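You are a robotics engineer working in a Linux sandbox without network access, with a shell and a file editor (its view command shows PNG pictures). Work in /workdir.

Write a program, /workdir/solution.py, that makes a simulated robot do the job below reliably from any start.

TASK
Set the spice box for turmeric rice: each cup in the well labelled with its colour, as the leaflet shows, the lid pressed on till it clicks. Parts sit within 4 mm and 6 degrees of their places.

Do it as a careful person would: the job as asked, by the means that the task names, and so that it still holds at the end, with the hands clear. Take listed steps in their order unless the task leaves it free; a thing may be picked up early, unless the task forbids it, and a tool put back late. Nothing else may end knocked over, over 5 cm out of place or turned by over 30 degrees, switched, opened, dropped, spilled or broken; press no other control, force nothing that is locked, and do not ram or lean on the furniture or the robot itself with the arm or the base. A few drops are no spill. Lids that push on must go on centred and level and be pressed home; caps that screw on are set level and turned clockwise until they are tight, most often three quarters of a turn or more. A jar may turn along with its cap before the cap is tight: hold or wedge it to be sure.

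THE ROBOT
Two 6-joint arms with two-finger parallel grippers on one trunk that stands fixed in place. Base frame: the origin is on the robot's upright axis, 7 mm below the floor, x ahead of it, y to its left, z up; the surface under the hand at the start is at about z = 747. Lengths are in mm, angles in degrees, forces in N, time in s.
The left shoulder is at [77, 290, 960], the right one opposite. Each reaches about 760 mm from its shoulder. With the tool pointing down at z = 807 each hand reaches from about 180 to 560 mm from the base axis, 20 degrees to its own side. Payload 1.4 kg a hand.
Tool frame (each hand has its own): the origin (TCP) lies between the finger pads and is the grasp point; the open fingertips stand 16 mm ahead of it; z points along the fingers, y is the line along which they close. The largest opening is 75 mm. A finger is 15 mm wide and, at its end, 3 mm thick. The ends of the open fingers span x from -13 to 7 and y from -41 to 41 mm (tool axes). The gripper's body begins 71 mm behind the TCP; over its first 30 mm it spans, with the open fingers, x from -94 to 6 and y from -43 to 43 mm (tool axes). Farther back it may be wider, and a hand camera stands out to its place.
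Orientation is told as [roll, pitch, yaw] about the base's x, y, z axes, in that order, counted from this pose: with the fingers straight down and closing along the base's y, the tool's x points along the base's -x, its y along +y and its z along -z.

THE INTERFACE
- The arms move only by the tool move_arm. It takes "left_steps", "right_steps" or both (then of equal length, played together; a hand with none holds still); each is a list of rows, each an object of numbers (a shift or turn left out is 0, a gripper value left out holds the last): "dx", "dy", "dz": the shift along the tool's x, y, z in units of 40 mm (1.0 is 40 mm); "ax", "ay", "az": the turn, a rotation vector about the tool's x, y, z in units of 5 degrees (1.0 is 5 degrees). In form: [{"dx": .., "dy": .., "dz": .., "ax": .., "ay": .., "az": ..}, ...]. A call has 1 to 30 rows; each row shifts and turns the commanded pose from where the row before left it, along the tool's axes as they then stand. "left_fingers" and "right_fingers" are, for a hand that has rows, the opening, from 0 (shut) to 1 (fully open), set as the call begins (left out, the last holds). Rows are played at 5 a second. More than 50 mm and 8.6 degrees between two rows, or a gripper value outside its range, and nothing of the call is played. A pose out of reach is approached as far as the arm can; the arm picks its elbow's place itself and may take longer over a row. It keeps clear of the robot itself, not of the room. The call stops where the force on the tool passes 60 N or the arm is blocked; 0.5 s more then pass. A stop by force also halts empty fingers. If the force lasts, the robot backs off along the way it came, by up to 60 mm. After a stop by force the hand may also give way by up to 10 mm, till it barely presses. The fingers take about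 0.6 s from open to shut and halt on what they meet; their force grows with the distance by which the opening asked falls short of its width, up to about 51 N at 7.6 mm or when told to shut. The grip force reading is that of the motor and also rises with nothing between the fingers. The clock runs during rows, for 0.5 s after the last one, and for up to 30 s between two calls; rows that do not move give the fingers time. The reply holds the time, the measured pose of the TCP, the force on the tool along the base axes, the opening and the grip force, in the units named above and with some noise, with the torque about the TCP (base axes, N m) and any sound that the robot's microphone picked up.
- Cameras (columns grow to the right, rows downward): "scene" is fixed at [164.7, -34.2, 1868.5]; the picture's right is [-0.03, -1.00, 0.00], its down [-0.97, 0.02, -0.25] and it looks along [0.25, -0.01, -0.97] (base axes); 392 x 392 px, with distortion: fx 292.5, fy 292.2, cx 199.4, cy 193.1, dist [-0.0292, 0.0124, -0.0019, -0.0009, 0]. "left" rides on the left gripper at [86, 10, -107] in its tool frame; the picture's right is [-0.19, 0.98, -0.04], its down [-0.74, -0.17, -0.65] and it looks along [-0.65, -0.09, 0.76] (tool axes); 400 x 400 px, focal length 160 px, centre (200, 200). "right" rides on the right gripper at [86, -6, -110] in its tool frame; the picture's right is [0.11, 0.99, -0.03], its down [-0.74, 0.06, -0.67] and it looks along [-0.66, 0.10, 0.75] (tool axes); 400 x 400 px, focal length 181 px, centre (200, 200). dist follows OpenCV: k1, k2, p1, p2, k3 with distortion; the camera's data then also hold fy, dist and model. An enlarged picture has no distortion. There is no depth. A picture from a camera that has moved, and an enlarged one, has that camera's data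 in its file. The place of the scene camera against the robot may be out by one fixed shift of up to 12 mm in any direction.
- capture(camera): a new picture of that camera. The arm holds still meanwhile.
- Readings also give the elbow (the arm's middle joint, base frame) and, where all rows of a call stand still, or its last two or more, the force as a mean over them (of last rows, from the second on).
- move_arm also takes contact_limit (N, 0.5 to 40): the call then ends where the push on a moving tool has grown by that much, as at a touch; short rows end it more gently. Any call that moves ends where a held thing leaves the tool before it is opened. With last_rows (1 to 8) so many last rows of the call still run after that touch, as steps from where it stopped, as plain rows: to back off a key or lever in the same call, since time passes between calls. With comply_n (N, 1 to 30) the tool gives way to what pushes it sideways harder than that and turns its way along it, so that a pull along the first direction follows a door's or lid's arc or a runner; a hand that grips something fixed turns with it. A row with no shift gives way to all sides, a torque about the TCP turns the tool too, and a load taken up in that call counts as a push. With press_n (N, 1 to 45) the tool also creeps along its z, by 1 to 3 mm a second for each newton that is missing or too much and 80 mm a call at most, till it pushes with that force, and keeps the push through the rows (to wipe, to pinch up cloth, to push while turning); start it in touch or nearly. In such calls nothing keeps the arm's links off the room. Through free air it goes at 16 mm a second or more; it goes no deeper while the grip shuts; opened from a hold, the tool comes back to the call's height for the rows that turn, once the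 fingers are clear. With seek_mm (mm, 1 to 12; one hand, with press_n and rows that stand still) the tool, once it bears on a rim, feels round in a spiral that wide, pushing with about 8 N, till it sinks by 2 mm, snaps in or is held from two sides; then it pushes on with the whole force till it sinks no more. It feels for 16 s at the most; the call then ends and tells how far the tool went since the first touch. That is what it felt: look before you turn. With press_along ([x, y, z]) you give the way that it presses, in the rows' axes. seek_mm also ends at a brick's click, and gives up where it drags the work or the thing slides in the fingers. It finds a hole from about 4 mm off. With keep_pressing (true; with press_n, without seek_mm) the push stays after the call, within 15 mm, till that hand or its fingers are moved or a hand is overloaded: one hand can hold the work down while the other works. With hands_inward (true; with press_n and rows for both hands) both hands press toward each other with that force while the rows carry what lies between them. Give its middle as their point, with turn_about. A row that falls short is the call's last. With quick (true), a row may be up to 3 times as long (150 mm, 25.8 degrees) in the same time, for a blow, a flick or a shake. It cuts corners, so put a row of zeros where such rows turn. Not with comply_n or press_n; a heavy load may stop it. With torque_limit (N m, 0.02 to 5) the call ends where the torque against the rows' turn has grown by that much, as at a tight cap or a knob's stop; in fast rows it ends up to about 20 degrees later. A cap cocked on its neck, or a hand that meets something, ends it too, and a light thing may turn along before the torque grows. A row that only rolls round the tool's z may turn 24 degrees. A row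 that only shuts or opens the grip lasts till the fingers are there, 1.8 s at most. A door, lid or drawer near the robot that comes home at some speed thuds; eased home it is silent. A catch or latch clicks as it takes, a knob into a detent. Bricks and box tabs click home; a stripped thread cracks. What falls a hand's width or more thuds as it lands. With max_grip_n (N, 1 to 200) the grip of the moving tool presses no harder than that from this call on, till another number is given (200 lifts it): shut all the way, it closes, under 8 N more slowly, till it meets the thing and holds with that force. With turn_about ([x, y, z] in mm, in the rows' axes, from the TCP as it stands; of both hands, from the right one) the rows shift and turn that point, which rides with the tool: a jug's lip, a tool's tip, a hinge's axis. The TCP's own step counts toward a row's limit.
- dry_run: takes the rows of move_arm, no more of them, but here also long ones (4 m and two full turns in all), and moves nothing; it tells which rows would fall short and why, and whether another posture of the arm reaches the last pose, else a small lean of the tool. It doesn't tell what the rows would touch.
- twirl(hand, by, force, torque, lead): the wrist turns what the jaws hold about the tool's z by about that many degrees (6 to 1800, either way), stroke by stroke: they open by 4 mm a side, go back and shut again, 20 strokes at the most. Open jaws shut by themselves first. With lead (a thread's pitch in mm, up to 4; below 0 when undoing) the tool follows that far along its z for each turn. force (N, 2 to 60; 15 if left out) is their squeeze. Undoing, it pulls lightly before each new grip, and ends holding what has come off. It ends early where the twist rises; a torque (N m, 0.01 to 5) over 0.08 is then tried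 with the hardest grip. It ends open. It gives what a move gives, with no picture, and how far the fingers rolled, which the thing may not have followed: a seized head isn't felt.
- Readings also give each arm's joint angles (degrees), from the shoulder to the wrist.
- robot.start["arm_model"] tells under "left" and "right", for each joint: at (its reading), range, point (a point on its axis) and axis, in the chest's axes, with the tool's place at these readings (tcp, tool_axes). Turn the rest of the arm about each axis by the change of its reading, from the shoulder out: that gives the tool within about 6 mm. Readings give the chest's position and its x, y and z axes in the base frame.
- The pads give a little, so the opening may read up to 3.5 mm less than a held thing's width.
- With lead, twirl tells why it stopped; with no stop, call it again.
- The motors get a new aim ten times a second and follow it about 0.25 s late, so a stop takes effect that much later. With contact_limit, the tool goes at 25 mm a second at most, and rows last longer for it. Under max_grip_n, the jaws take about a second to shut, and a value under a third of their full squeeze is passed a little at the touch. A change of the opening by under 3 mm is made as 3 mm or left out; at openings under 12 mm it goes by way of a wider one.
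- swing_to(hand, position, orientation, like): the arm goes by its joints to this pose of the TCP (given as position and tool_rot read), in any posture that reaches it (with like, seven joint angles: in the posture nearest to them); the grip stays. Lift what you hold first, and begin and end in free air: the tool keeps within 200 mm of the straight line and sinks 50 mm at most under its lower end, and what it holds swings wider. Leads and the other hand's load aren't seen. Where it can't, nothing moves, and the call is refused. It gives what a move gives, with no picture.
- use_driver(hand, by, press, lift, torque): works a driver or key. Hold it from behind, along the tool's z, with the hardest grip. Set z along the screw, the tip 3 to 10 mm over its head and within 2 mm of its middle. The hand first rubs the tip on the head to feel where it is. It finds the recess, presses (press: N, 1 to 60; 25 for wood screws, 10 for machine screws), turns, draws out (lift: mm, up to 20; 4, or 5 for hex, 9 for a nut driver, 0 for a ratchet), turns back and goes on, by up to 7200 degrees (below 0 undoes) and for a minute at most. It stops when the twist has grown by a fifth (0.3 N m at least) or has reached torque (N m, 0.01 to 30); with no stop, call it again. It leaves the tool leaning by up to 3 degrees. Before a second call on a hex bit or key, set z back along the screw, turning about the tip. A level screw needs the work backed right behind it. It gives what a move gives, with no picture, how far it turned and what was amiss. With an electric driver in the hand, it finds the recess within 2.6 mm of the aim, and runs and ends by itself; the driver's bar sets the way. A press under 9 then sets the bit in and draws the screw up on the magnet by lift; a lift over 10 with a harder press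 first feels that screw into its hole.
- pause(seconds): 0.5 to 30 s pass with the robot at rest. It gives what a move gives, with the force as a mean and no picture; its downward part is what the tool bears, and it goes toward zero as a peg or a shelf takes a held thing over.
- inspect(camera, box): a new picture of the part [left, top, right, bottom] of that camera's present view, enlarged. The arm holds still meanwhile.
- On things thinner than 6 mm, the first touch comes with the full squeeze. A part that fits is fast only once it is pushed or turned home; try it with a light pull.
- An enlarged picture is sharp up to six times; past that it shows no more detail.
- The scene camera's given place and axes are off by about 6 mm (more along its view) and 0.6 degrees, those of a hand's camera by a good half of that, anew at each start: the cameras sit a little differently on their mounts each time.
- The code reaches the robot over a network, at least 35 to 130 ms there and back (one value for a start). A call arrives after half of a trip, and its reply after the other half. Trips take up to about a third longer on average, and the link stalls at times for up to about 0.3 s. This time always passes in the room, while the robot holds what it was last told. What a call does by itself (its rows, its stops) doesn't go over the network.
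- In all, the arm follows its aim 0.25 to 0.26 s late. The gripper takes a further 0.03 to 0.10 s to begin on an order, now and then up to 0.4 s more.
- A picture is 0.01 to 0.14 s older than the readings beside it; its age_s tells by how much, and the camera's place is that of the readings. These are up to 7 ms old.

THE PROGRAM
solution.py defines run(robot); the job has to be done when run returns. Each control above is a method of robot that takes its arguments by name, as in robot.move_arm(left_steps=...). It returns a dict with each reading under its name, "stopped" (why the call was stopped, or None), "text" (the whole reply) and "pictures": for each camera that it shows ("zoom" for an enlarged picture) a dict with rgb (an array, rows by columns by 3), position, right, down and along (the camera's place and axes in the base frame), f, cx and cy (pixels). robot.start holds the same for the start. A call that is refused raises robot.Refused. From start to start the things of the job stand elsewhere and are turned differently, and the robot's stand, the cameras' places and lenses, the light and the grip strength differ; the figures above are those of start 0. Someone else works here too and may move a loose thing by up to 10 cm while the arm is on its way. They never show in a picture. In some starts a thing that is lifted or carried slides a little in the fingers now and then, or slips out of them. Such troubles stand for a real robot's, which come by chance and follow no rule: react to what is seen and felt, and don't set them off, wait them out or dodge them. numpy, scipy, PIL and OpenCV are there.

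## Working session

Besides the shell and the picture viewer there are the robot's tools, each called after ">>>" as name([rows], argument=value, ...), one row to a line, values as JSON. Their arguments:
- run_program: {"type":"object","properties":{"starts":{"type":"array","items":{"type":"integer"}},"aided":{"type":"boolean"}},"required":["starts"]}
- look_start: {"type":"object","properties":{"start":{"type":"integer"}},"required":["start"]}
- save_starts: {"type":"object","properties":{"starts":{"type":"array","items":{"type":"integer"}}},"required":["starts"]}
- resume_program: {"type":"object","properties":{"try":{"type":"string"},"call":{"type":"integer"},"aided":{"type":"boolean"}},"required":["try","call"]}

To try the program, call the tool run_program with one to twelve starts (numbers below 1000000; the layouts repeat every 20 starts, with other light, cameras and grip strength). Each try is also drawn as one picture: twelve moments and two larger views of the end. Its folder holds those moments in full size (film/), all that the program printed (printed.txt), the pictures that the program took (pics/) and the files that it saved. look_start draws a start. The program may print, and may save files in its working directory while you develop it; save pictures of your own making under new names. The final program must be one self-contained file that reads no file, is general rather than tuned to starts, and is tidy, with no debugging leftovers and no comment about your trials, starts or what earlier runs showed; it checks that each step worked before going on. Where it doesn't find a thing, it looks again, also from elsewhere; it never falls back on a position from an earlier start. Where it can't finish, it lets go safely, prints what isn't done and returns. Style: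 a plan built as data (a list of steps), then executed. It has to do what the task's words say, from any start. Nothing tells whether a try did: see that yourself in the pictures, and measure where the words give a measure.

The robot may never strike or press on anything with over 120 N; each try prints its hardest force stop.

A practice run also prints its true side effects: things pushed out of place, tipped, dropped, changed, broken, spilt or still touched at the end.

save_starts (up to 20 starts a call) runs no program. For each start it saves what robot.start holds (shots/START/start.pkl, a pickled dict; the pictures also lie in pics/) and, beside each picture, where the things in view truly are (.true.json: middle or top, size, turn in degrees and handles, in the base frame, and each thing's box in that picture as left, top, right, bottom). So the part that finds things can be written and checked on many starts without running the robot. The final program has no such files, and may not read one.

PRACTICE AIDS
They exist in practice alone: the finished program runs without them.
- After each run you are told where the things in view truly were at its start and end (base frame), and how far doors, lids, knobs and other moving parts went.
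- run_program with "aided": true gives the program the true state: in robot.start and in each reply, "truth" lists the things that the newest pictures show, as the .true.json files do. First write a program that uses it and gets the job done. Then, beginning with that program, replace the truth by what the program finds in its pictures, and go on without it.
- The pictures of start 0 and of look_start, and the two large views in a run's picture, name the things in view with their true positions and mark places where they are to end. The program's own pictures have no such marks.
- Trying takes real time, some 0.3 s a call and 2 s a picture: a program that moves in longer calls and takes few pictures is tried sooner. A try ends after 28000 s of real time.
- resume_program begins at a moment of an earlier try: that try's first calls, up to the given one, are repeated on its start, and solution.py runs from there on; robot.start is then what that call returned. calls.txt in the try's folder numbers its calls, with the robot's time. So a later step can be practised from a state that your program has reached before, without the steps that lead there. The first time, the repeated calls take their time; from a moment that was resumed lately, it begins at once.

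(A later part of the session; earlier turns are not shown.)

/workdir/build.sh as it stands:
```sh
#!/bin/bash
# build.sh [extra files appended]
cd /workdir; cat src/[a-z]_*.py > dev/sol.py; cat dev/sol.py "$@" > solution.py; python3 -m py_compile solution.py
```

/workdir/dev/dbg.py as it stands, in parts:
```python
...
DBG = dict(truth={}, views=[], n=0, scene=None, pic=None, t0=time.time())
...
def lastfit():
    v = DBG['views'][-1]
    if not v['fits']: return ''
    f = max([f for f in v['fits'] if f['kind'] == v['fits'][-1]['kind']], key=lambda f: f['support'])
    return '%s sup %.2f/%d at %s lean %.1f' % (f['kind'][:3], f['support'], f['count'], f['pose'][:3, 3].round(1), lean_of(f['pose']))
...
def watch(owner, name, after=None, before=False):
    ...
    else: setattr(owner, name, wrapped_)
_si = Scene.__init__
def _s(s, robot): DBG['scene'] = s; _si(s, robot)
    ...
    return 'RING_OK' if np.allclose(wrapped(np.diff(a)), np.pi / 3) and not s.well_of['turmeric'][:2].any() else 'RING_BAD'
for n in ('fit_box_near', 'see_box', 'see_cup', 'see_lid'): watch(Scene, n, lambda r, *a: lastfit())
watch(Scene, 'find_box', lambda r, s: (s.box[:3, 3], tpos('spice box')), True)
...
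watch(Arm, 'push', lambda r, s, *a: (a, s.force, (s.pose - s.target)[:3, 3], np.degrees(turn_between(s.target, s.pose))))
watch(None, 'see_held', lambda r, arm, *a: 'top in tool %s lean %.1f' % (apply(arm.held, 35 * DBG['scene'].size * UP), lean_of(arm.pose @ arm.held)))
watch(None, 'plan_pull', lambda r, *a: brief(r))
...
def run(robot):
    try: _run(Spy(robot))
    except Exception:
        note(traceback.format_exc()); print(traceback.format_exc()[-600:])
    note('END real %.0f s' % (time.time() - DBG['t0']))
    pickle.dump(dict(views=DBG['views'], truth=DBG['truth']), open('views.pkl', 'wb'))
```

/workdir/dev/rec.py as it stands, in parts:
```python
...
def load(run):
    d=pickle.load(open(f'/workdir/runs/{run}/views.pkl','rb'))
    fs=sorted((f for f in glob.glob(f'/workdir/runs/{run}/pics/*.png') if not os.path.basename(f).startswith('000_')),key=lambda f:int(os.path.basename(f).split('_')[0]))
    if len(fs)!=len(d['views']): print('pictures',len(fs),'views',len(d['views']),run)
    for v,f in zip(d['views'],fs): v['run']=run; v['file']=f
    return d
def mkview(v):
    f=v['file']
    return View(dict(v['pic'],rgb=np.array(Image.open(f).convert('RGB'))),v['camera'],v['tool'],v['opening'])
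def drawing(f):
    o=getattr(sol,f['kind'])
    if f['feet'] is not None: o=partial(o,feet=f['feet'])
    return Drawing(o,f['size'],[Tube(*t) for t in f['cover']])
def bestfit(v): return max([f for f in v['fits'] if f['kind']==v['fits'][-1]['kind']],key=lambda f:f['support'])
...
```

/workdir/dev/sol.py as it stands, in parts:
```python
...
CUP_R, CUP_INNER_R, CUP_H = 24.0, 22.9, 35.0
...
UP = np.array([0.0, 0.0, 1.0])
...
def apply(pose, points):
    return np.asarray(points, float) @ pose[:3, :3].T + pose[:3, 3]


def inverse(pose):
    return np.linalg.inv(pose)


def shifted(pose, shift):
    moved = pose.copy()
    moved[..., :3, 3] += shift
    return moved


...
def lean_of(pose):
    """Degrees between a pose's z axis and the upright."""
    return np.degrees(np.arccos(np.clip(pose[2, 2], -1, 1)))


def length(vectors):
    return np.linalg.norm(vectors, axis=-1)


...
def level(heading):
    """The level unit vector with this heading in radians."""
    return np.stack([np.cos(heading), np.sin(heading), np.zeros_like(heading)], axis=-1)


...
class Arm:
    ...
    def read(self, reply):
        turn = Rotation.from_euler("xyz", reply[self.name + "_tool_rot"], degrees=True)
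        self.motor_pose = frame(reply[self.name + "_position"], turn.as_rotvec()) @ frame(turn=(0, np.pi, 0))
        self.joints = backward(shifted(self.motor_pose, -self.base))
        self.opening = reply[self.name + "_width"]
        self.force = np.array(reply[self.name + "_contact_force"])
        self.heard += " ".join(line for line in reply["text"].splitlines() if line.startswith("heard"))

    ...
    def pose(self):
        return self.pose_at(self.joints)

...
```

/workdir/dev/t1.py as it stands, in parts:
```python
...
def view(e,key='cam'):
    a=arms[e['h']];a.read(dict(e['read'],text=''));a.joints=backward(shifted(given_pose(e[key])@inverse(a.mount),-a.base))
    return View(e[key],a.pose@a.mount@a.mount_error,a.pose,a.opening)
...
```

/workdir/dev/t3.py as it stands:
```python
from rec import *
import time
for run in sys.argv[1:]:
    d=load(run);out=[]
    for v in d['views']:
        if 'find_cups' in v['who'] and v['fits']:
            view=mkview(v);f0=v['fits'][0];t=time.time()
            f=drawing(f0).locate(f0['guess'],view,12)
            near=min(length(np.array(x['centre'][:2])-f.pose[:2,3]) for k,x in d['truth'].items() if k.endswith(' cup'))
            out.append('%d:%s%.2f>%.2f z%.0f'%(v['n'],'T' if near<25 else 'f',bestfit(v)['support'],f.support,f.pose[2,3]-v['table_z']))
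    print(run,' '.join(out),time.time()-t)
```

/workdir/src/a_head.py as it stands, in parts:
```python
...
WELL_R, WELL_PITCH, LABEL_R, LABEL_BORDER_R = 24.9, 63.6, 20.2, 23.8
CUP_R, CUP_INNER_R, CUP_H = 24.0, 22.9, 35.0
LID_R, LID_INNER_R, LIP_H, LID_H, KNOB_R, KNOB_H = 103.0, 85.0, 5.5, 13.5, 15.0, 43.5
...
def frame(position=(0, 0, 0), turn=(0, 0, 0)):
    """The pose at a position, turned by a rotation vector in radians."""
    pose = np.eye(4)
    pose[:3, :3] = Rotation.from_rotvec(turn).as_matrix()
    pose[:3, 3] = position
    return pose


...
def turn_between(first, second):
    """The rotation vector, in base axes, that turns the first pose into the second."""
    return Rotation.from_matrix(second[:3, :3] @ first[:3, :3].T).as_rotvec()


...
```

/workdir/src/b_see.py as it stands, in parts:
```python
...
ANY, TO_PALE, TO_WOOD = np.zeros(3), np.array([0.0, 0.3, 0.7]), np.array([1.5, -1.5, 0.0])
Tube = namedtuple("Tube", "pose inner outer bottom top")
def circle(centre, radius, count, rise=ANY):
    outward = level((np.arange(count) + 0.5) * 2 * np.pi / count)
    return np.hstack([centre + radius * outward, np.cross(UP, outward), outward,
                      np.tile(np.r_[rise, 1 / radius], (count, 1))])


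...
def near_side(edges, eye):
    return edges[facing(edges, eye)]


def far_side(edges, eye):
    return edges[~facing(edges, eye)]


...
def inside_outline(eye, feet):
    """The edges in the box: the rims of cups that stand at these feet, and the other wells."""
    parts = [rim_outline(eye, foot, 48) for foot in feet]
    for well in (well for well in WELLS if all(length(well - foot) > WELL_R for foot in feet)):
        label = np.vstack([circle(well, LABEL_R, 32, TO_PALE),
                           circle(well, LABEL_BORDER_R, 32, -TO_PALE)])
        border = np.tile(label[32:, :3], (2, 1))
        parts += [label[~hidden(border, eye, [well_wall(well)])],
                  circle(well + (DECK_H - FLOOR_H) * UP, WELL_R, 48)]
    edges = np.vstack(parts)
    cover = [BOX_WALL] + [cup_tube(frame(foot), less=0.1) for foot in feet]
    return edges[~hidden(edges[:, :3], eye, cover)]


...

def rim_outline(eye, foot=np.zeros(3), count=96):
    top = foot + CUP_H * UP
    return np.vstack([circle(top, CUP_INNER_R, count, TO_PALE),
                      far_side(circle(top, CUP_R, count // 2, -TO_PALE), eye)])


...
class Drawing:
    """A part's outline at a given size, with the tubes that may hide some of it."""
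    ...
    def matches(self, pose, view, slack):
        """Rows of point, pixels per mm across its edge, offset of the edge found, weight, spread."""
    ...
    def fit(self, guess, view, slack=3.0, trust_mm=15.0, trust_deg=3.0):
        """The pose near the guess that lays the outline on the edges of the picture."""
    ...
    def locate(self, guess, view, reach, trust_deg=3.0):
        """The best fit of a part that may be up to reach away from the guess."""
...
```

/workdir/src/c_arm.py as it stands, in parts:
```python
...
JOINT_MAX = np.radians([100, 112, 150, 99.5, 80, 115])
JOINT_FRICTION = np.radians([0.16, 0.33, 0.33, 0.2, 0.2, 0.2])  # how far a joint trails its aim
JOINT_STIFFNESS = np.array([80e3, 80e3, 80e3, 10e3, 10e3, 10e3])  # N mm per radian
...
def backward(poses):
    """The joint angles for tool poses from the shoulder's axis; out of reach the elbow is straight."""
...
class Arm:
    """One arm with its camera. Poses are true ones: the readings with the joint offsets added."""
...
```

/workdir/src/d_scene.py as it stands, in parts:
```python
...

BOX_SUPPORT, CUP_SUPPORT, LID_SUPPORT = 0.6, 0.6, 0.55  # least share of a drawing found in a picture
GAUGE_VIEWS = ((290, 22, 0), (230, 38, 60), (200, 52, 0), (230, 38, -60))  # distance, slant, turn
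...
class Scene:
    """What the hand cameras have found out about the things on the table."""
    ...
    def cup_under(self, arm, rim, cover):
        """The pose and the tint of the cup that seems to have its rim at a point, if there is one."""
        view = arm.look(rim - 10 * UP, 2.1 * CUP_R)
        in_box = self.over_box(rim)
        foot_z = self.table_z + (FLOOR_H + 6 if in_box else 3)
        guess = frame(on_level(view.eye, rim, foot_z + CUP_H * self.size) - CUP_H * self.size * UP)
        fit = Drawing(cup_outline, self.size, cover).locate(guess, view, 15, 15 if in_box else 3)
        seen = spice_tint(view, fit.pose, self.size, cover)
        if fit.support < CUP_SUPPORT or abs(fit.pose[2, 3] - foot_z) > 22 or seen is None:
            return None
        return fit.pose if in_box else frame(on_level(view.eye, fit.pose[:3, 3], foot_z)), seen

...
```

View /tmp/m.png

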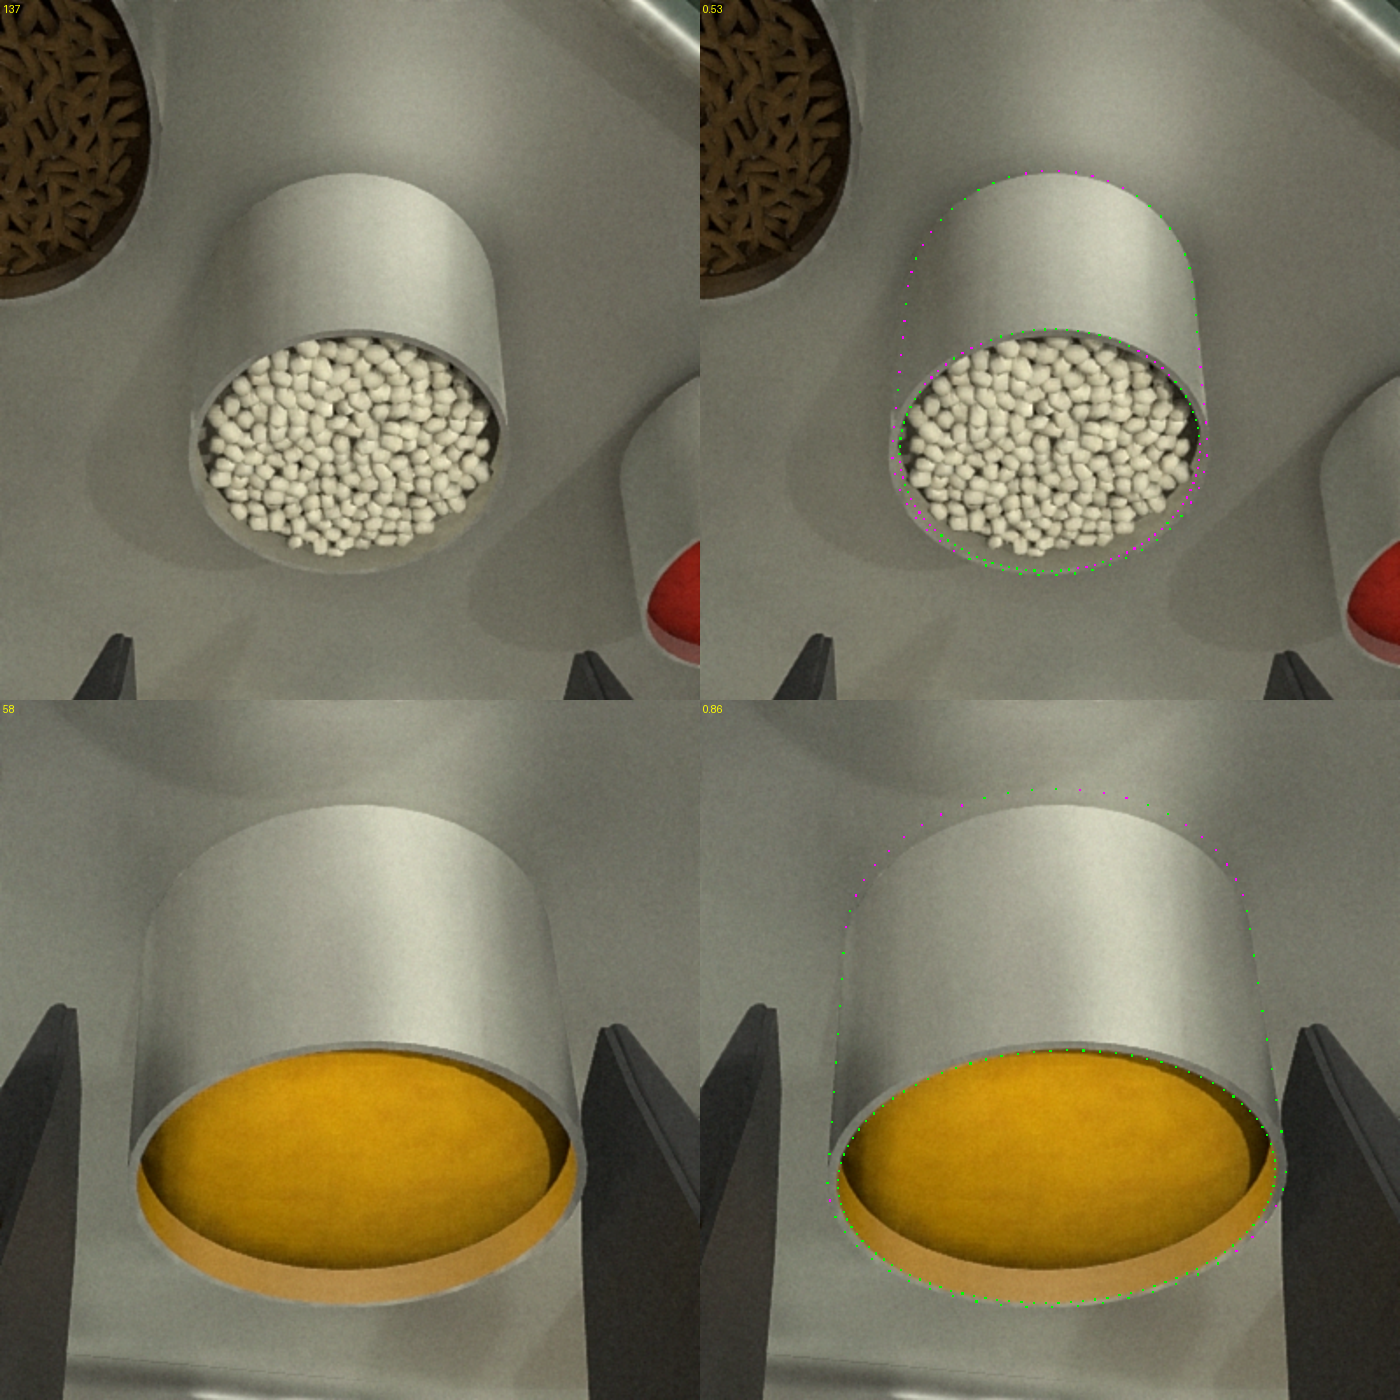

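```bash
cd /workdir && cat > dev/t6.py <<'E'
from rec import *
V={v['n']:v for v in load('012_start5')['views']}
def mk(ri,foot,rf=24.0):
    def o(eye):
        top=CUP_H*UP
        parts=[circle(top,ri,72,TO_PALE),circle(top,CUP_R,72),near_side(circle(foot*UP,rf,60),eye)]
        spread = np.arccos(CUP_R / max(length(eye[:2]), CUP_R))
        for outward in level(np.arctan2(eye[1], eye[0]) + np.array([-spread, spread])):
            parts.append([np.r_[CUP_R * outward + z * UP, UP, outward, ANY, 0.0] for z in np.linspace(5, CUP_H - 3, 8)])
        return np.vstack(parts)
    return o
def resid(D,pose,view):
    m=D.matches(pose,view,.3);m=m[m[:,7]>.6];loc=apply(inverse(pose),m[:,:3])/D.size;r=length(loc[:,:2]);mm=m[:,6]/length(m[:,3:6])
    near=(loc[:,:2]@apply(inverse(pose),view.eye)[:2])>0;top=loc[:,2]>CUP_H-1
    return np.array([np.median(mm[k]) if k.any() else np.nan for k in((r<23.5)&near&top,(r<23.5)&~near&top,(r>23.5)&top&near,(r>23.5)&top&~near,loc[:,2]<3.9,(loc[:,2]>3.9)&~top)])
for ri,foot in ((22.9,2),(22.75,2),(22.6,2),(22.75,1.5),(22.75,2.5)):
    print(ri,foot)
    for n in (53,56,58,62,66,79,134,137,165,193,221):
        v=V[n];view=mkview(v);f0=v['fits'][0];D=Drawing(mk(ri,foot),f0['size'],[Tube(*t) for t in f0['cover']])
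        f=D.locate(f0['guess'],view,12,6)
        print('  ',n,'%.2f'%f.support,f.pose[:3,3],'%.1f'%lean_of(f.pose),resid(D,f.pose,view))
print({k:(x['size'],x['foot_top_z']) for k,x in load('012_start5')['truth'].items()})
E
python3 dev/t6.py; python3 - <<'E'
import json,glob
for s in range(20):
    f=glob.glob(f'/workdir/shots/{s}/pics/*scene*.true.json')[0]
    t=json.load(open(f)); t=t['things'] if isinstance(t,dict) else t
    d={x['name']:x for x in t}
    print(s,*[(d[k]['size'],d[k]['foot_top_z']) for k in ('spice box','spice box lid','turmeric cup','cumin cup') if k in d])
E
```

```text
22.9 2
   53 0.93 [ 522.85 -254.25  736.56] 0.6 [-0.03 -0.07  0.13  0.05 -0.11  0.04]
   56 0.94 [ 523.03 -254.18  736.44] 0.6 [-0.   -0.06  0.02  0.02 -0.21  0.12]
   58 0.83 [ 523.15 -254.22  736.58] 0.4 [ 0.01 -0.02  0.09  0.03 -0.33  0.17]
   62 0.85 [ 523.8  -254.79  782.02] 0.3 [-0.03 -0.07  0.08  0.05 -0.2   0.06]
   66 0.83 [462.13  45.87 797.27] 0.3 [-0.03 -0.06  0.1   0.06 -0.26  0.23]
   79 0.91 [461.44  44.1  765.77] 0.4 [-0.05 -0.17  0.09  0.06 -0.22  0.2 ]
   134 0.99 [464.24  47.65 746.83] 0.1 [-0.07 -0.09  0.07  0.07   nan -0.  ]
   137 0.73 [ 429.69 -267.04  735.28] 0.3 [ 0.04 -0.07  0.02 -0.01 -0.31  0.15]
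   165 0.72 [ 430.08 -267.04  735.37] 0.4 [ 0.05 -0.08  0.02  0.02 -0.24  0.18]
   193 0.72 [ 429.77 -267.22  735.34] 0.4 [ 0.05 -0.08  0.03 -0.   -0.28  0.13]
   221 0.71 [ 429.69 -267.05  735.16] 0.3 [ 0.02 -0.05  0.03 -0.   -0.27  0.11]
22.75 2
   53 0.94 [ 522.69 -254.3   736.84] 0.7 [ 0.04  0.    0.07  0.   -0.16 -0.01]
   56 0.89 [ 522.93 -254.2   736.59] 0.7 [ 0.07 -0.   -0.04 -0.03 -0.24  0.1 ]
   58 0.84 [ 522.52 -254.33  736.98] 0.3 [ 0.06  0.02 -0.01 -0.02 -0.46  0.06]
   62 0.86 [ 523.27 -254.88  782.36] 0.3 [ 0.03 -0.02  0.02  0.   -0.39  0.01]
   66 0.86 [461.75  45.53 797.62] 0.4 [ 0.01 -0.03  0.02  0.01 -0.4   0.1 ]
   79 0.91 [461.19  43.83 766.  ] 0.5 [ 0.01 -0.11  0.04  0.04 -0.34  0.14]
   134 0.99 [464.12  47.53 747.16] 0.2 [-0.   -0.02  0.01  0.02   nan -0.04]
   137 0.70 [ 429.57 -267.15  735.45] 0.3 [ 0.15  0.02 -0.   -0.05 -0.3   0.12]
   165 0.71 [ 429.99 -267.14  735.51] 0.4 [ 0.15 -0.01  0.   -0.01 -0.26  0.16]
   193 0.71 [ 429.74 -267.25  735.44] 0.4 [ 0.18 -0.02  0.01 -0.02 -0.28  0.12]
   221 0.71 [ 429.57 -267.15  735.32] 0.3 [ 0.13  0.03  0.   -0.03 -0.21  0.09]
22.6 2
   53 0.91 [ 522.69 -254.3   737.  ] 1.0 [ 0.12  0.06  0.02 -0.06 -0.14 -0.04]
   56 0.84 [ 523.12 -254.11  736.54] 0.9 [ 0.17  0.07 -0.08 -0.07 -0.16  0.15]
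   58 0.82 [ 522.39 -254.34  737.11] 0.4 [ 0.13  0.05 -0.06 -0.07 -0.5   0.02]
   62 0.86 [ 522.98 -254.92  782.56] 0.3 [ 0.09  0.02 -0.04 -0.04 -0.43 -0.04]
   66 0.85 [461.59  45.37 797.8 ] 0.4 [ 0.09 -0.   -0.03 -0.03 -0.47  0.05]
   79 0.89 [461.03  43.67 766.17] 0.5 [ 0.1  -0.06 -0.02  0.01 -0.42  0.09]
   134 0.99 [464.    47.43 747.48] 0.3 [ 0.08  0.04 -0.06 -0.04   nan -0.07]
   137 0.63 [ 429.82 -266.94  735.27] 0.5 [ 0.3   0.05  0.02 -0.07 -0.23  0.17]
   165 0.66 [ 430.18 -266.97  735.41] 0.5 [ 0.31  0.03  0.02 -0.04 -0.21  0.19]
   193 0.63 [ 429.84 -267.17  735.42] 0.5 [ 0.31  0.05  0.02 -0.05 -0.2   0.13]
   221 0.63 [ 429.62 -267.11  735.32] 0.3 [ 0.26  0.11  0.01 -0.06 -0.28  0.1 ]
22.75 1.5
   53 0.92 [ 522.83 -254.31  736.73] 0.8 [ 0.05 -0.01  0.09  0.01 -0.3   0.01]
   56 0.79 [ 523.03 -254.22  736.52] 0.7 [ 0.07  0.01 -0.03 -0.02 -0.42  0.08]
   58 0.83 [ 522.26 -254.39  737.11] 0.3 [ 0.04  0.01 -0.03 -0.01 -0.23  0.01]
   62 0.83 [ 523.13 -254.91  782.43] 0.2 [ 0.02 -0.02  0.01  0.01 -0.46 -0.01]
   66 0.72 [463.09  46.7  796.61] 0.6 [ 0.02  0.01  0.02 -0.04 -0.1  -0.  ]
   79 0.89 [461.06  43.7  766.09] 0.6 [ 0.01 -0.09  0.02  0.06 -0.43  0.09]
   134 0.99 [464.12  47.53 747.16] 0.2 [-0.   -0.02  0.01  0.02   nan -0.04]
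   137 0.72 [ 429.43 -267.27  735.56] 0.3 [ 0.14  0.03 -0.01 -0.04 -0.01  0.1 ]
   165 0.73 [ 429.91 -267.22  735.58] 0.3 [ 0.15  0.   -0.01 -0.03 -0.13  0.15]
   193 0.70 [ 429.53 -267.39  735.6 ] 0.3 [ 0.16  0.01  0.   -0.03 -0.07  0.08]
   221 0.72 [ 429.43 -267.24  735.43] 0.2 [ 0.12  0.04 -0.01 -0.04 -0.12  0.07]
22.75 2.5
   53 0.93 [ 522.4  -254.34  737.06] 0.5 [ 0.03  0.01  0.04  0.01 -0.07 -0.05]
   56 0.93 [ 522.59 -254.24  736.82] 0.5 [ 0.06 -0.01 -0.03 -0.02 -0.11  0.05]
   58 0.93 [ 522.74 -254.29  736.87] 0.4 [ 0.08  0.01  0.02 -0.04 -0.22  0.09]
   62 0.92 [ 523.26 -254.88  782.36] 0.3 [ 0.03 -0.02  0.02  0.   -0.13  0.01]
   66 0.93 [461.77  45.56 797.6 ] 0.4 [ 0.01 -0.03  0.03  0.01 -0.17  0.11]
   79 0.99 [461.16  43.81 766.02] 0.5 [ 0.02 -0.11  0.04  0.04 -0.12  0.13]
   134 0.99 [464.12  47.53 747.16] 0.2 [-0.   -0.02  0.01  0.02   nan -0.04]
   137 0.78 [ 429.6  -267.05  735.4 ] 0.4 [ 0.16  0.01  0.   -0.04 -0.11  0.11]
   165 0.75 [ 429.91 -267.11  735.56] 0.3 [ 0.16 -0.02 -0.   -0.01 -0.11  0.13]
   193 0.76 [ 429.59 -267.33  735.56] 0.3 [ 0.17 -0.01  0.   -0.04 -0.08  0.09]
   221 0.77 [ 429.59 -267.1   735.29] 0.3 [ 0.13  0.04  0.01 -0.04 -0.14  0.08]
0 ([224.0, 224.0, 54.0], [747.0, 801.0]) ([224.0, 224.0, 47.0], [747.0, 794.0]) ([52.0, 52.0, 38.0], [751.0, 788.0]) ([52.0, 52.0, 38.0], [751.0, 788.0])
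1 ([223.0, 223.0, 54.0], [746.0, 800.0]) ([223.0, 223.0, 47.0], [746.0, 793.0]) ([52.0, 52.0, 38.0], [750.0, 788.0]) ([52.0, 52.0, 38.0], [750.0, 788.0])
2 ([226.0, 226.0, 55.0], [734.0, 788.0]) ([226.0, 226.0, 47.0], [734.0, 781.0]) ([53.0, 53.0, 38.0], [737.0, 775.0]) ([53.0, 53.0, 38.0], [737.0, 775.0])
3 ([216.0, 216.0, 52.0], [736.0, 788.0]) ([216.0, 216.0, 45.0], [736.0, 781.0]) ([50.0, 50.0, 36.0], [740.0, 776.0]) ([50.0, 50.0, 36.0], [740.0, 776.0])
4 ([203.0, 203.0, 49.0], [743.0, 793.0]) ([203.0, 203.0, 43.0], [743.0, 786.0]) ([47.0, 47.0, 34.0], [747.0, 781.0]) ([47.0, 47.0, 34.0], [747.0, 781.0])
5 ([205.0, 205.0, 50.0], [733.0, 783.0]) ([205.0, 205.0, 43.0], [733.0, 776.0]) ([48.0, 48.0, 34.0], [737.0, 772.0]) ([48.0, 48.0, 34.0], [737.0, 772.0])
6 ([212.0, 212.0, 52.0], [749.0, 801.0]) ([212.0, 212.0, 45.0], [749.0, 794.0]) ([50.0, 50.0, 36.0], [753.0, 789.0]) ([50.0, 50.0, 36.0], [753.0, 789.0])
7 ([199.0, 199.0, 48.0], [740.0, 788.0]) ([199.0, 199.0, 42.0], [740.0, 782.0]) ([46.0, 46.0, 33.0], [744.0, 777.0]) ([46.0, 46.0, 33.0], [744.0, 777.0])
8 ([211.0, 211.0, 51.0], [740.0, 792.0]) ([211.0, 211.0, 44.0], [741.0, 785.0]) ([49.0, 49.0, 35.0], [745.0, 780.0]) ([49.0, 49.0, 35.0], [745.0, 780.0])
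9 ([210.0, 210.0, 51.0], [748.0, 799.0]) ([210.0, 210.0, 44.0], [748.0, 792.0]) ([49.0, 49.0, 35.0], [751.0, 787.0]) ([49.0, 49.0, 35.0], [751.0, 787.0])
10 ([204.0, 204.0, 50.0], [730.0, 780.0]) ([204.0, 204.0, 43.0], [730.0, 773.0]) ([48.0, 48.0, 34.0], [734.0, 769.0]) ([48.0, 48.0, 34.0], [734.0, 769.0])
11 ([205.0, 205.0, 50.0], [750.0, 800.0]) ([205.0, 205.0, 43.0], [750.0, 793.0]) ([48.0, 48.0, 34.0], [754.0, 788.0]) ([48.0, 48.0, 34.0], [754.0, 788.0])
12 ([206.0, 206.0, 50.0], [731.0, 781.0]) ([206.0, 206.0, 43.0], [731.0, 775.0]) ([48.0, 48.0, 35.0], [735.0, 770.0]) ([48.0, 48.0, 35.0], [735.0, 770.0])
13 ([200.0, 200.0, 49.0], [734.0, 783.0]) ([200.0, 200.0, 42.0], [734.0, 776.0]) ([47.0, 47.0, 34.0], [738.0, 771.0]) ([47.0, 47.0, 34.0], [738.0, 771.0])
14 ([200.0, 200.0, 49.0], [735.0, 784.0]) ([200.0, 200.0, 42.0], [735.0, 777.0]) ([47.0, 47.0, 34.0], [739.0, 773.0]) ([47.0, 47.0, 34.0], [739.0, 773.0])
15 ([201.0, 201.0, 49.0], [737.0, 786.0]) ([201.0, 201.0, 42.0], [737.0, 780.0]) ([47.0, 47.0, 34.0], [741.0, 775.0]) ([47.0, 47.0, 34.0], [741.0, 775.0])
16 ([213.0, 213.0, 52.0], [732.0, 784.0]) ([213.0, 213.0, 45.0], [732.0, 777.0]) ([50.0, 50.0, 36.0], [736.0, 772.0]) ([50.0, 50.0, 36.0], [736.0, 772.0])
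17 ([230.0, 230.0, 56.0], [748.0, 804.0]) ([230.0, 230.0, 48.0], [749.0, 797.0]) ([54.0, 54.0, 39.0], [753.0, 791.0]) ([54.0, 54.0, 39.0], [753.0, 791.0])
18 ([211.0, 211.0, 51.0], [735.0, 787.0]) ([211.0, 211.0, 44.0], [735.0, 780.0]) ([49.0, 49.0, 36.0], [740.0, 775.0]) ([49.0, 49.0, 36.0], [740.0, 775.0])
19 ([226.0, 226.0, 55.0], [743.0, 798.0]) ([226.0, 226.0, 48.0], [743.0, 791.0]) ([53.0, 53.0, 38.0], [747.0, 785.0]) ([53.0, 53.0, 38.0], [747.0, 785.0])Traceback (most recent call last):
  File "/workdir/dev/t6.py", line 22, in <module>
    print({k:(x['size'],x['foot_top_z']) for k,x in load('012_start5')['truth'].items()})
              ~^^^^^^^^
KeyError: 'size'
```

```bash
cd /workdir && python3 - <<'E'
import re
p='src/a_head.py';s=open(p).read()
s=s.replace("24.0, 22.9, 35.0","24.0, 22.8, 34.6");open(p,'w').write(s)
p='src/b_see.py';s=open(p).read()
old=s[s.index("def rim_outline"):s.index("    spread = np.arccos(CUP_R")]
new='''def rim_outline(eye, foot):
    top = foot + CUP_H * UP
    return np.vstack([circle(top, CUP_INNER_R, 48, TO_PALE), far_side(circle(top, CUP_R, 24, -TO_PALE), eye)])


def cup_outline(eye):
    parts = [circle(CUP_H * UP, CUP_INNER_R, 72, TO_PALE), circle(CUP_H * UP, CUP_R, 72),
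             near_side(circle(2.5 * UP, CUP_R, 60), eye)]
'''
s=s.replace(old,new).replace("rim_outline(eye, foot, 48)","rim_outline(eye, foot)");open(p,'w').write(s)
E
./build.sh; python3 dev/t3.py 011_start2 011_start3 012_start5
cat > dev/t7.py <<'E'
from rec import *
import time
for run in sys.argv[1:]:
    d=load(run);out=[]
    for v in d['views']:
        if v['fits'] and v['fits'][-1]['kind'] in('box_outline','lid_outline'):
            view=mkview(v);f0=bestfit(v);t=time.time();D=drawing(f0)
            g=frame((1.5,-1.5,1),(0,0,0))@f0['pose']
            f=D.fit(g,view,2.5)
            out.append('%d%s %.2f>%.2f d%s %.2f'%(v['n'],f0['kind'][0],f0['support'],f.support,(f.pose-f0['pose'])[:3,3].round(1),np.degrees(length(turn_between(f.pose,f0['pose'])))))
    print(run,'\n'.join(out),time.time()-t)
E
python3 dev/t7.py 011_start2 011_start3 012_start5 | paste - - -
```

```text
011_start2 33:T0.92>0.89 z2 34:T0.96>0.99 z2 35:T0.90>0.95 z2 36:T0.84>0.94 z1 37:T0.84>0.96 z1 38:f0.27>0.25 z2 39:T0.64>0.97 z-0 40:f0.29>0.29 z-9 41:T0.54>0.89 z0 42:f0.29>0.28 z1 43:f0.37>0.38 z8 44:f0.46>0.41 z7 47:f0.30>0.26 z1 48:f0.26>0.28 z-1 49:T0.55>0.89 z1 50:f0.28>0.28 z-2 51:f0.40>0.35 z1 52:f0.45>0.34 z7 55:T0.64>0.96 z0 56:f0.39>0.35 z15 57:f0.28>0.32 z9 58:f0.34>0.34 z-1 59:f0.47>0.35 z8 60:f0.48>0.35 z0 0.18581843376159668
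011_start3 33:T0.97>0.95 z3 34:T0.50>0.98 z3 35:T0.90>0.93 z2 36:T0.90>0.93 z2 37:T0.57>0.92 z2 38:T0.70>0.91 z1 39:T0.73>0.98 z2 40:f0.31>0.31 z11 41:f0.38>0.33 z17 44:T0.90>0.97 z3 45:T0.54>0.93 z2 46:f0.27>0.26 z-0 47:f0.38>0.27 z1 50:T0.61>0.69 z-5 51:f0.28>0.28 z-3 52:f0.23>0.31 z-4 53:f0.35>0.34 z17 54:f0.34>0.32 z6 0.1920621395111084
012_start5 35:T1.00>0.96 z5 36:T0.96>0.93 z4 37:T0.97>0.96 z4 38:f0.92>0.94 z4 39:T0.83>0.96 z3 40:T0.81>0.95 z3 41:f0.66>0.48 z3 42:T0.85>0.95 z4 43:f0.68>0.55 z12 44:f0.68>0.47 z4 45:T0.65>0.43 z2 46:f0.60>0.48 z-1 47:f0.40>0.34 z11 48:f0.66>0.45 z7 49:f0.37>0.30 z20 50:f0.39>0.32 z10 148:T0.95>0.97 z4 149:T0.93>0.92 z4 150:T0.92>0.95 z3 151:T0.84>0.96 z3 152:f0.25>0.26 z7 153:T0.80>0.87 z3 154:T0.81>0.91 z3 155:f0.59>0.48 z1 156:f0.57>0.55 z5 157:f0.71>0.41 z8 158:f0.51>0.37 z3 159:f0.45>0.43 z6 160:f0.62>0.48 z14 161:f0.35>0.36 z11 162:f0.36>0.32 z5 176:T0.96>0.95 z4 177:T0.91>0.91 z4 178:T0.89>0.95 z3 179:T0.81>0.96 z3 180:f0.21>0.27 z-4 181:T0.79>0.91 z3 182:T0.80>0.88 z3 183:f0.58>0.51 z3 184:f0.63>0.54 z5 185:f0.71>0.36 z14 186:f0.56>0.41 z27 187:f0.32>0.37 z9 188:f0.66>0.48 z13 189:f0.32>0.32 z8 190:f0.42>0.31 z-2 204:T0.96>0.94 z4 205:T0.94>0.93 z4 206:T0.90>0.95 z3 207:T0.83>0.95 z3 208:f0.21>0.25 z5 209:f0.22>0.25 z-6 210:T0.82>0.88 z3 211:T0.76>0.92 z3 212:f0.56>0.55 z2 213:f0.54>0.52 z5 214:f0.64>0.44 z15 215:f0.54>0.39 z-1 216:f0.41>0.33 z11 217:f0.34>0.33 z9 218:f0.40>0.30 z17 232:T0.98>0.96 z3 233:T0.92>0.92 z4 234:T0.92>0.94 z3 235:T0.82>0.95 z2 236:f0.22>0.27 z-2 237:T0.81>0.88 z2 238:T0.81>0.92 z3 239:f0.58>0.49 z3 240:f0.65>0.59 z4 241:f0.64>0.39 z18 242:f0.61>0.42 z2 243:f0.22>0.24 z4 244:f0.42>0.29 z12 245:f0.36>0.35 z8 246:f0.38>0.33 z16 0.18449759483337402
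011_start2 5b 0.87>0.89 d[-0. -0.  0.] 0.01	7b 0.89>0.90 d[ 0. -0.  0.] 0.02	9b 0.91>0.91 d[0. 0. 0.] 0.01
11b 0.91>0.88 d[0. 0. 0.] 0.01	13b 0.89>0.89 d[-0.  0.  0.] 0.03	16b 0.91>0.92 d[0. 0. 0.] 0.01
18b 0.87>0.87 d[-0.  0.  0.] 0.01	20b 0.90>0.89 d[-0. -0.  0.] 0.01	22b 0.91>0.89 d[-0. -0.  0.] 0.01
26b 0.91>0.91 d[0.  0.  0.1] 0.02	29l 0.89>0.89 d[-0.3  0.   0.1] 0.29 0.02684950828552246	011_start3 5b 0.86>0.87 d[-0.  0.  0.] 0.02
7b 0.86>0.87 d[-0.   0.   0.1] 0.03	9b 0.87>0.88 d[-0. -0.  0.] 0.01	11b 0.87>0.87 d[0. 0. 0.] 0.01
13b 0.89>0.89 d[0. 0. 0.] 0.02	16b 0.88>0.89 d[ 0.  0. -0.] 0.01	18b 0.86>0.85 d[ 0. -0.  0.] 0.01
20b 0.85>0.86 d[-0. -0.  0.] 0.02	22b 0.88>0.88 d[ 0. -0.  0.] 0.02	26b 0.87>0.88 d[0. 0. 0.] 0.04
29l 0.75>0.76 d[ 0.   0.  -0.1] 0.03 0.03438997268676758	012_start5 5b 0.92>0.92 d[ 0. -0.  0.] 0.02	7b 0.92>0.91 d[ 0. -0.  0.] 0.03
9b 0.93>0.92 d[0. 0. 0.] 0.01	11b 0.93>0.92 d[ 0. -0.  0.] 0.00	13b 0.91>0.91 d[0. 0. 0.] 0.02
16b 0.91>0.91 d[0. 0. 0.] 0.01	18b 0.91>0.90 d[-0.  0.  0.] 0.02	20b 0.92>0.91 d[ 0. -0.  0.] 0.01
22b 0.93>0.93 d[ 0. -0.  0.] 0.00	26b 0.92>0.93 d[ 0. -0. -0.] 0.01	29l 0.76>0.76 d[ 0. -0. -0.] 0.01
67b 0.90>0.90 d[0. 0. 0.] 0.02	71b 0.92>0.91 d[0. 0. 0.] 0.03	76b 0.90>0.89 d[ 0. -0.  0.] 0.02
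80b 0.88>0.89 d[0. 0. 0.] 0.02	83b 0.89>0.87 d[0. 0. 0.] 0.01	86b 0.87>0.87 d[-0. -0.  0.] 0.01
89b 0.88>0.88 d[-0. -0.  0.] 0.02	92b 0.88>0.88 d[0. 0. 0.] 0.02	95b 0.84>0.84 d[0. 0. 0.] 0.02
98b 0.87>0.87 d[0. 0. 0.] 0.03	101b 0.86>0.84 d[-0.  0.  0.] 0.00	104b 0.86>0.85 d[-0. -0.  0.] 0.01
107b 0.89>0.89 d[ 0. -0.  0.] 0.01	110b 0.86>0.85 d[0. 0. 0.] 0.02	113b 0.87>0.86 d[0. 0. 0.] 0.01
116b 0.88>0.87 d[-0.  0.  0.] 0.02	119b 0.84>0.84 d[-0. -0.  0.] 0.01	122b 0.85>0.85 d[-0. -0.  0.] 0.02
125b 0.88>0.87 d[0. 0. 0.] 0.03	128b 0.88>0.87 d[-0. -0.  0.] 0.01	133b 0.84>0.85 d[0. 0. 0.] 0.02
142b 0.91>0.91 d[ 0. -0. -0.] 0.02	170b 0.90>0.89 d[ 0. -0.  0.] 0.01	198b 0.89>0.91 d[ 0. -0.  0.] 0.01
226b 0.89>0.88 d[ 0. -0.  0.] 0.01 0.0922086238861084		
```

```bash
cd /workdir && python3 - <<'E'
p='src/d_scene.py';s=open(p).read()
s=s.replace("BOX_SUPPORT, CUP_SUPPORT, LID_SUPPORT = 0.6, 0.6, 0.55  # least share of a drawing found in a picture","# The least share of a drawing that has to be found in a picture.\nBOX_SUPPORT, NEW_CUP_SUPPORT, CUP_SUPPORT, LID_SUPPORT = 0.6, 0.68, 0.52, 0.55")
s=s.replace("if fit.support < CUP_SUPPORT or abs(fit.pose[2, 3] - foot_z)","if fit.support < NEW_CUP_SUPPORT or abs(fit.pose[2, 3] - foot_z)")
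open(p,'w').write(s)
p='src/c_arm.py';s=open(p).read()
s=s.replace("[0.16, 0.33, 0.33, 0.2, 0.2, 0.2]","[0.1, 0.18, 0.18, 0.1, 0.1, 0.1]");open(p,'w').write(s)
p='dev/dbg.py';s=open(p).read()
s=s.replace("_si = Scene.__init__","""DBG['plays'] = []
_pl = Arm.play
def _p(s, *a, **k):
    try: _pl(s, *a, **k)
    finally: DBG['plays'].append(dict(n=DBG['n'], arm=s.name, aim=backward(shifted(s.aim, -s.base)), joints=s.joints, goal=s.goal, trim=s.trim, force=s.force, who=[f.name for f in traceback.extract_stack()[-7:-1] if f.name != 'wrapped_'], offsets=s.offsets, base=s.base))
Arm.play = _p
_si = Scene.__init__""")
s=s.replace("truth=DBG['truth']), open(","truth=DBG['truth'], plays=DBG['plays']), open(")
s=s.replace("35 * DBG","CUP_H * DBG")
s=s.replace("for n in ('fit_box_near', 'see_box', 'see_cup', 'see_lid'): watch(Scene, n, lambda r, *a: lastfit())","""for n in ('fit_box_near', 'see_box', 'see_cup', 'see_lid'): watch(Scene, n, lambda r, *a: lastfit())""")
open(p,'w').write(s)
E
./build.sh dev/dbg.py; nproc
```

```text
2
```

>>> run_program(starts=[5,6,9,16], aided=true)

```text
start 5: the program ran to its end; ended at 514 s after 462 calls; force stops 0; side effects: spice peanut is still touched; picture: runs/013_start5/film.png
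truly, at the start (base frame, mm): spice box middle [466.0, 34.0, 758.0], turned -38.0 degrees; turmeric cup middle [513.0, -267.0, 754.0], turned 57.0 degrees; mustard seed cup middle [512.0, -349.0, 754.0], turned 67.0 degrees; urad dal cup middle [421.0, -277.0, 754.0], turned -39.0 degrees; chilli powder cup middle [412.0, -196.0, 754.0], turned -21.0 degrees; curry leaf cup middle [570.0, -381.0, 754.0], turned 126.0 degrees; peanut cup middle [565.0, -189.0, 754.0], turned 33.0 degrees; cumin cup middle [396.0, -341.0, 754.0], turned 115.0 degrees; spice box lid middle [561.0, 341.0, 755.0], turned 62.0 degrees; napkin middle [424.0, -537.0, 756.0], its own corners [[428.0, -518.0, 734.0], [395.0, -633.0, 742.0], [428.0, -655.0, 734.0], [520.0, -436.0, 734.0]], 30% lying open; spice cup tray middle [498.0, -273.0, 739.0], turned -94.0 degrees
truly, at the end (base frame, mm): spice box middle [466.0, 34.0, 758.0], turned -38.0 degrees; turmeric cup middle [467.0, 33.0, 762.0], turned 92.0 degrees; mustard seed cup middle [506.0, 84.0, 762.0], turned 104.0 degrees; urad dal cup middle [443.0, 92.0, 762.0], turned 23.0 degrees; chilli powder cup middle [403.0, 42.0, 762.0], turned -23.0 degrees; curry leaf cup middle [427.0, -16.0, 762.0], turned -173.0 degrees; peanut cup middle [377.0, 18.0, 882.0], turned 64.0 degrees; cumin cup middle [529.0, 25.0, 762.0], turned 141.0 degrees; spice box lid middle [561.0, 341.0, 755.0], turned 62.0 degrees; spice cup tray middle [498.0, -273.0, 739.0], turned -94.0 degrees; spice box leaflet middle [815.0, -27.0, 866.0], turned -100.0 degrees
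put the peanut cup in its well: the box is not where it was
put the peanut cup in its well: the box was not found
put the peanut cup in its well: the box was not found
put the peanut cup in its well: the box was not found
put the peanut cup in its well: the box was not found
Not done: put the peanut cup in its well; press the lid on till it clicks; take the hands away

start 6: the program ran to its end; ended at 678 s after 472 calls; force stops 0; side effects: none; picture: runs/013_start6/film.png
truly, at the start (base frame, mm): spice box middle [537.0, 84.0, 775.0], turned 176.0 degrees; turmeric cup middle [513.0, -320.0, 771.0], turned 119.0 degrees; mustard seed cup middle [606.0, -305.0, 771.0], turned 21.0 degrees; urad dal cup middle [454.0, -262.0, 771.0], turned 31.0 degrees; chilli powder cup middle [600.0, -178.0, 771.0], turned 126.0 degrees; curry leaf cup middle [435.0, -331.0, 771.0], turned 50.0 degrees; peanut cup middle [540.0, -239.0, 771.0], turned -124.0 degrees; cumin cup middle [457.0, -174.0, 771.0], turned 16.0 degrees; spice box lid middle [478.0, 439.0, 771.0], turned -106.0 degrees; napkin middle [551.0, -511.0, 772.0], its own corners [[551.0, -492.0, 750.0], [547.0, -611.0, 757.0], [585.0, -625.0, 750.0], [620.0, -390.0, 750.0]], 30% lying open; spice cup tray middle [528.0, -239.0, 755.0], turned -90.0 degrees
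truly, at the end (base frame, mm): spice box middle [537.0, 84.0, 775.0], turned 176.0 degrees; turmeric cup middle [536.0, 85.0, 779.0], turned -169.0 degrees; mustard seed cup middle [534.0, 18.0, 779.0], turned 59.0 degrees; urad dal cup middle [593.0, 47.0, 779.0], turned 89.0 degrees; chilli powder cup middle [600.0, -178.0, 771.0], turned 126.0 degrees; curry leaf cup middle [542.0, 149.0, 779.0], turned 81.0 degrees; peanut cup middle [540.0, -239.0, 771.0], turned -124.0 degrees; cumin cup middle [457.0, -174.0, 771.0], turned 16.0 degrees; spice box lid middle [478.0, 439.0, 771.0], turned -106.0 degrees; spice cup tray middle [528.0, -239.0, 755.0], turned -90.0 degrees; spice box leaflet middle [771.0, 86.0, 882.0], turned -87.0 degrees
put the curry leaf cup in its well: the box is not where it was
put the curry leaf cup in its well: the box was not found
put the curry leaf cup in its well: the box was not found
put the curry leaf cup in its well: the box was not found
put the curry leaf cup in its well: the box was not found
Not done: put the curry leaf cup in its well; put the chilli powder cup in its well; put the cumin cup in its well; put the peanut cup in its well; press the lid on till it clicks; take the hands away

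start 9: the program ran to its end; ended at 802 s after 688 calls; force stops 0; side effects: none; picture: runs/013_start9/film.png
truly, at the start (base frame, mm): spice box middle [514.0, 54.0, 773.0], turned -109.0 degrees; turmeric cup middle [542.0, -288.0, 769.0], turned 85.0 degrees; mustard seed cup middle [473.0, -307.0, 769.0], turned 117.0 degrees; urad dal cup middle [463.0, -205.0, 769.0], turned -20.0 degrees; chilli powder cup middle [475.0, -390.0, 769.0], turned -177.0 degrees; curry leaf cup middle [640.0, -192.0, 769.0], turned -24.0 degrees; peanut cup middle [577.0, -360.0, 769.0], turned -15.0 degrees; cumin cup middle [651.0, -357.0, 769.0], turned -76.0 degrees; spice box lid middle [595.0, 390.0, 770.0], turned -26.0 degrees; napkin middle [514.0, -554.0, 771.0], its own corners [[518.0, -536.0, 748.0], [492.0, -652.0, 756.0], [527.0, -672.0, 748.0], [604.0, -447.0, 748.0]], 30% lying open; spice cup tray middle [561.0, -291.0, 753.0], turned -90.0 degrees
truly, at the end (base frame, mm): spice box middle [514.0, 54.0, 773.0], turned -109.0 degrees; turmeric cup middle [515.0, 54.0, 777.0], turned 121.0 degrees; mustard seed cup middle [576.0, 33.0, 777.0], turned -171.0 degrees; urad dal cup middle [562.0, 96.0, 777.0], turned 92.0 degrees; chilli powder cup middle [502.0, 116.0, 777.0], turned -122.0 degrees; curry leaf cup middle [454.0, 74.0, 777.0], turned 47.0 degrees; peanut cup middle [467.0, 12.0, 777.0], turned 33.0 degrees; cumin cup middle [527.0, -10.0, 777.0], turned -23.0 degrees; spice box lid middle [514.0, 54.0, 815.0], turned -66.0 degrees; napkin middle [514.0, -554.0, 771.0], its own corners [[518.0, -536.0, 748.0], [492.0, -652.0, 756.0], [527.0, -672.0, 748.0], [604.0, -447.0, 748.0]], 30% lying open; spice cup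 tray middle [561.0, -291.0, 753.0], turned -90.0 degrees
put the peanut cup in its well: the box is not where it was
The spice box is set and its lid has clicked.

start 16: the program ran to its end; ended at 746 s after 639 calls; force stops 0; side effects: none; picture: runs/013_start16/film.png
truly, at the start (base frame, mm): spice box middle [537.0, 84.0, 758.0], turned -93.0 degrees; turmeric cup middle [618.0, -146.0, 754.0], turned 58.0 degrees; mustard seed cup middle [542.0, -293.0, 754.0], turned 39.0 degrees; urad dal cup middle [446.0, -236.0, 754.0], turned 26.0 degrees; chilli powder cup middle [542.0, -214.0, 754.0], turned -147.0 degrees; curry leaf cup middle [451.0, -302.0, 754.0], turned -148.0 degrees; peanut cup middle [622.0, -301.0, 754.0], turned 88.0 degrees; cumin cup middle [469.0, -137.0, 754.0], turned -137.0 degrees; spice box lid middle [491.0, 465.0, 755.0], turned 121.0 degrees; napkin middle [521.0, -496.0, 755.0], its own corners [[521.0, -478.0, 733.0], [515.0, -597.0, 741.0], [553.0, -611.0, 733.0], [592.0, -376.0, 733.0]], 30% lying open; spice cup tray middle [547.0, -236.0, 739.0], turned -89.0 degrees
truly, at the end (base frame, mm): spice box middle [537.0, 84.0, 758.0], turned -93.0 degrees; turmeric cup middle [537.0, 84.0, 762.0], turned 113.0 degrees; mustard seed cup middle [604.0, 80.0, 762.0], turned 109.0 degrees; urad dal cup middle [574.0, 139.0, 762.0], turned 111.0 degrees; chilli powder cup middle [507.0, 143.0, 762.0], turned -109.0 degrees; curry leaf cup middle [471.0, 88.0, 762.0], turned -58.0 degrees; peanut cup middle [501.0, 29.0, 762.0], turned 145.0 degrees; cumin cup middle [567.0, 24.0, 762.0], turned -128.0 degrees; spice box lid middle [537.0, 84.0, 800.0], turned 75.0 degrees; napkin middle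 [521.0, -496.0, 755.0], its own corners [[521.0, -478.0, 733.0], [515.0, -597.0, 741.0], [553.0, -611.0, 733.0], [592.0, -376.0, 733.0]], 30% lying open; spice cup tray middle [547.0, -236.0, 739.0], turned -89.0 degrees
The spice box is set and its lid has clicked.
```

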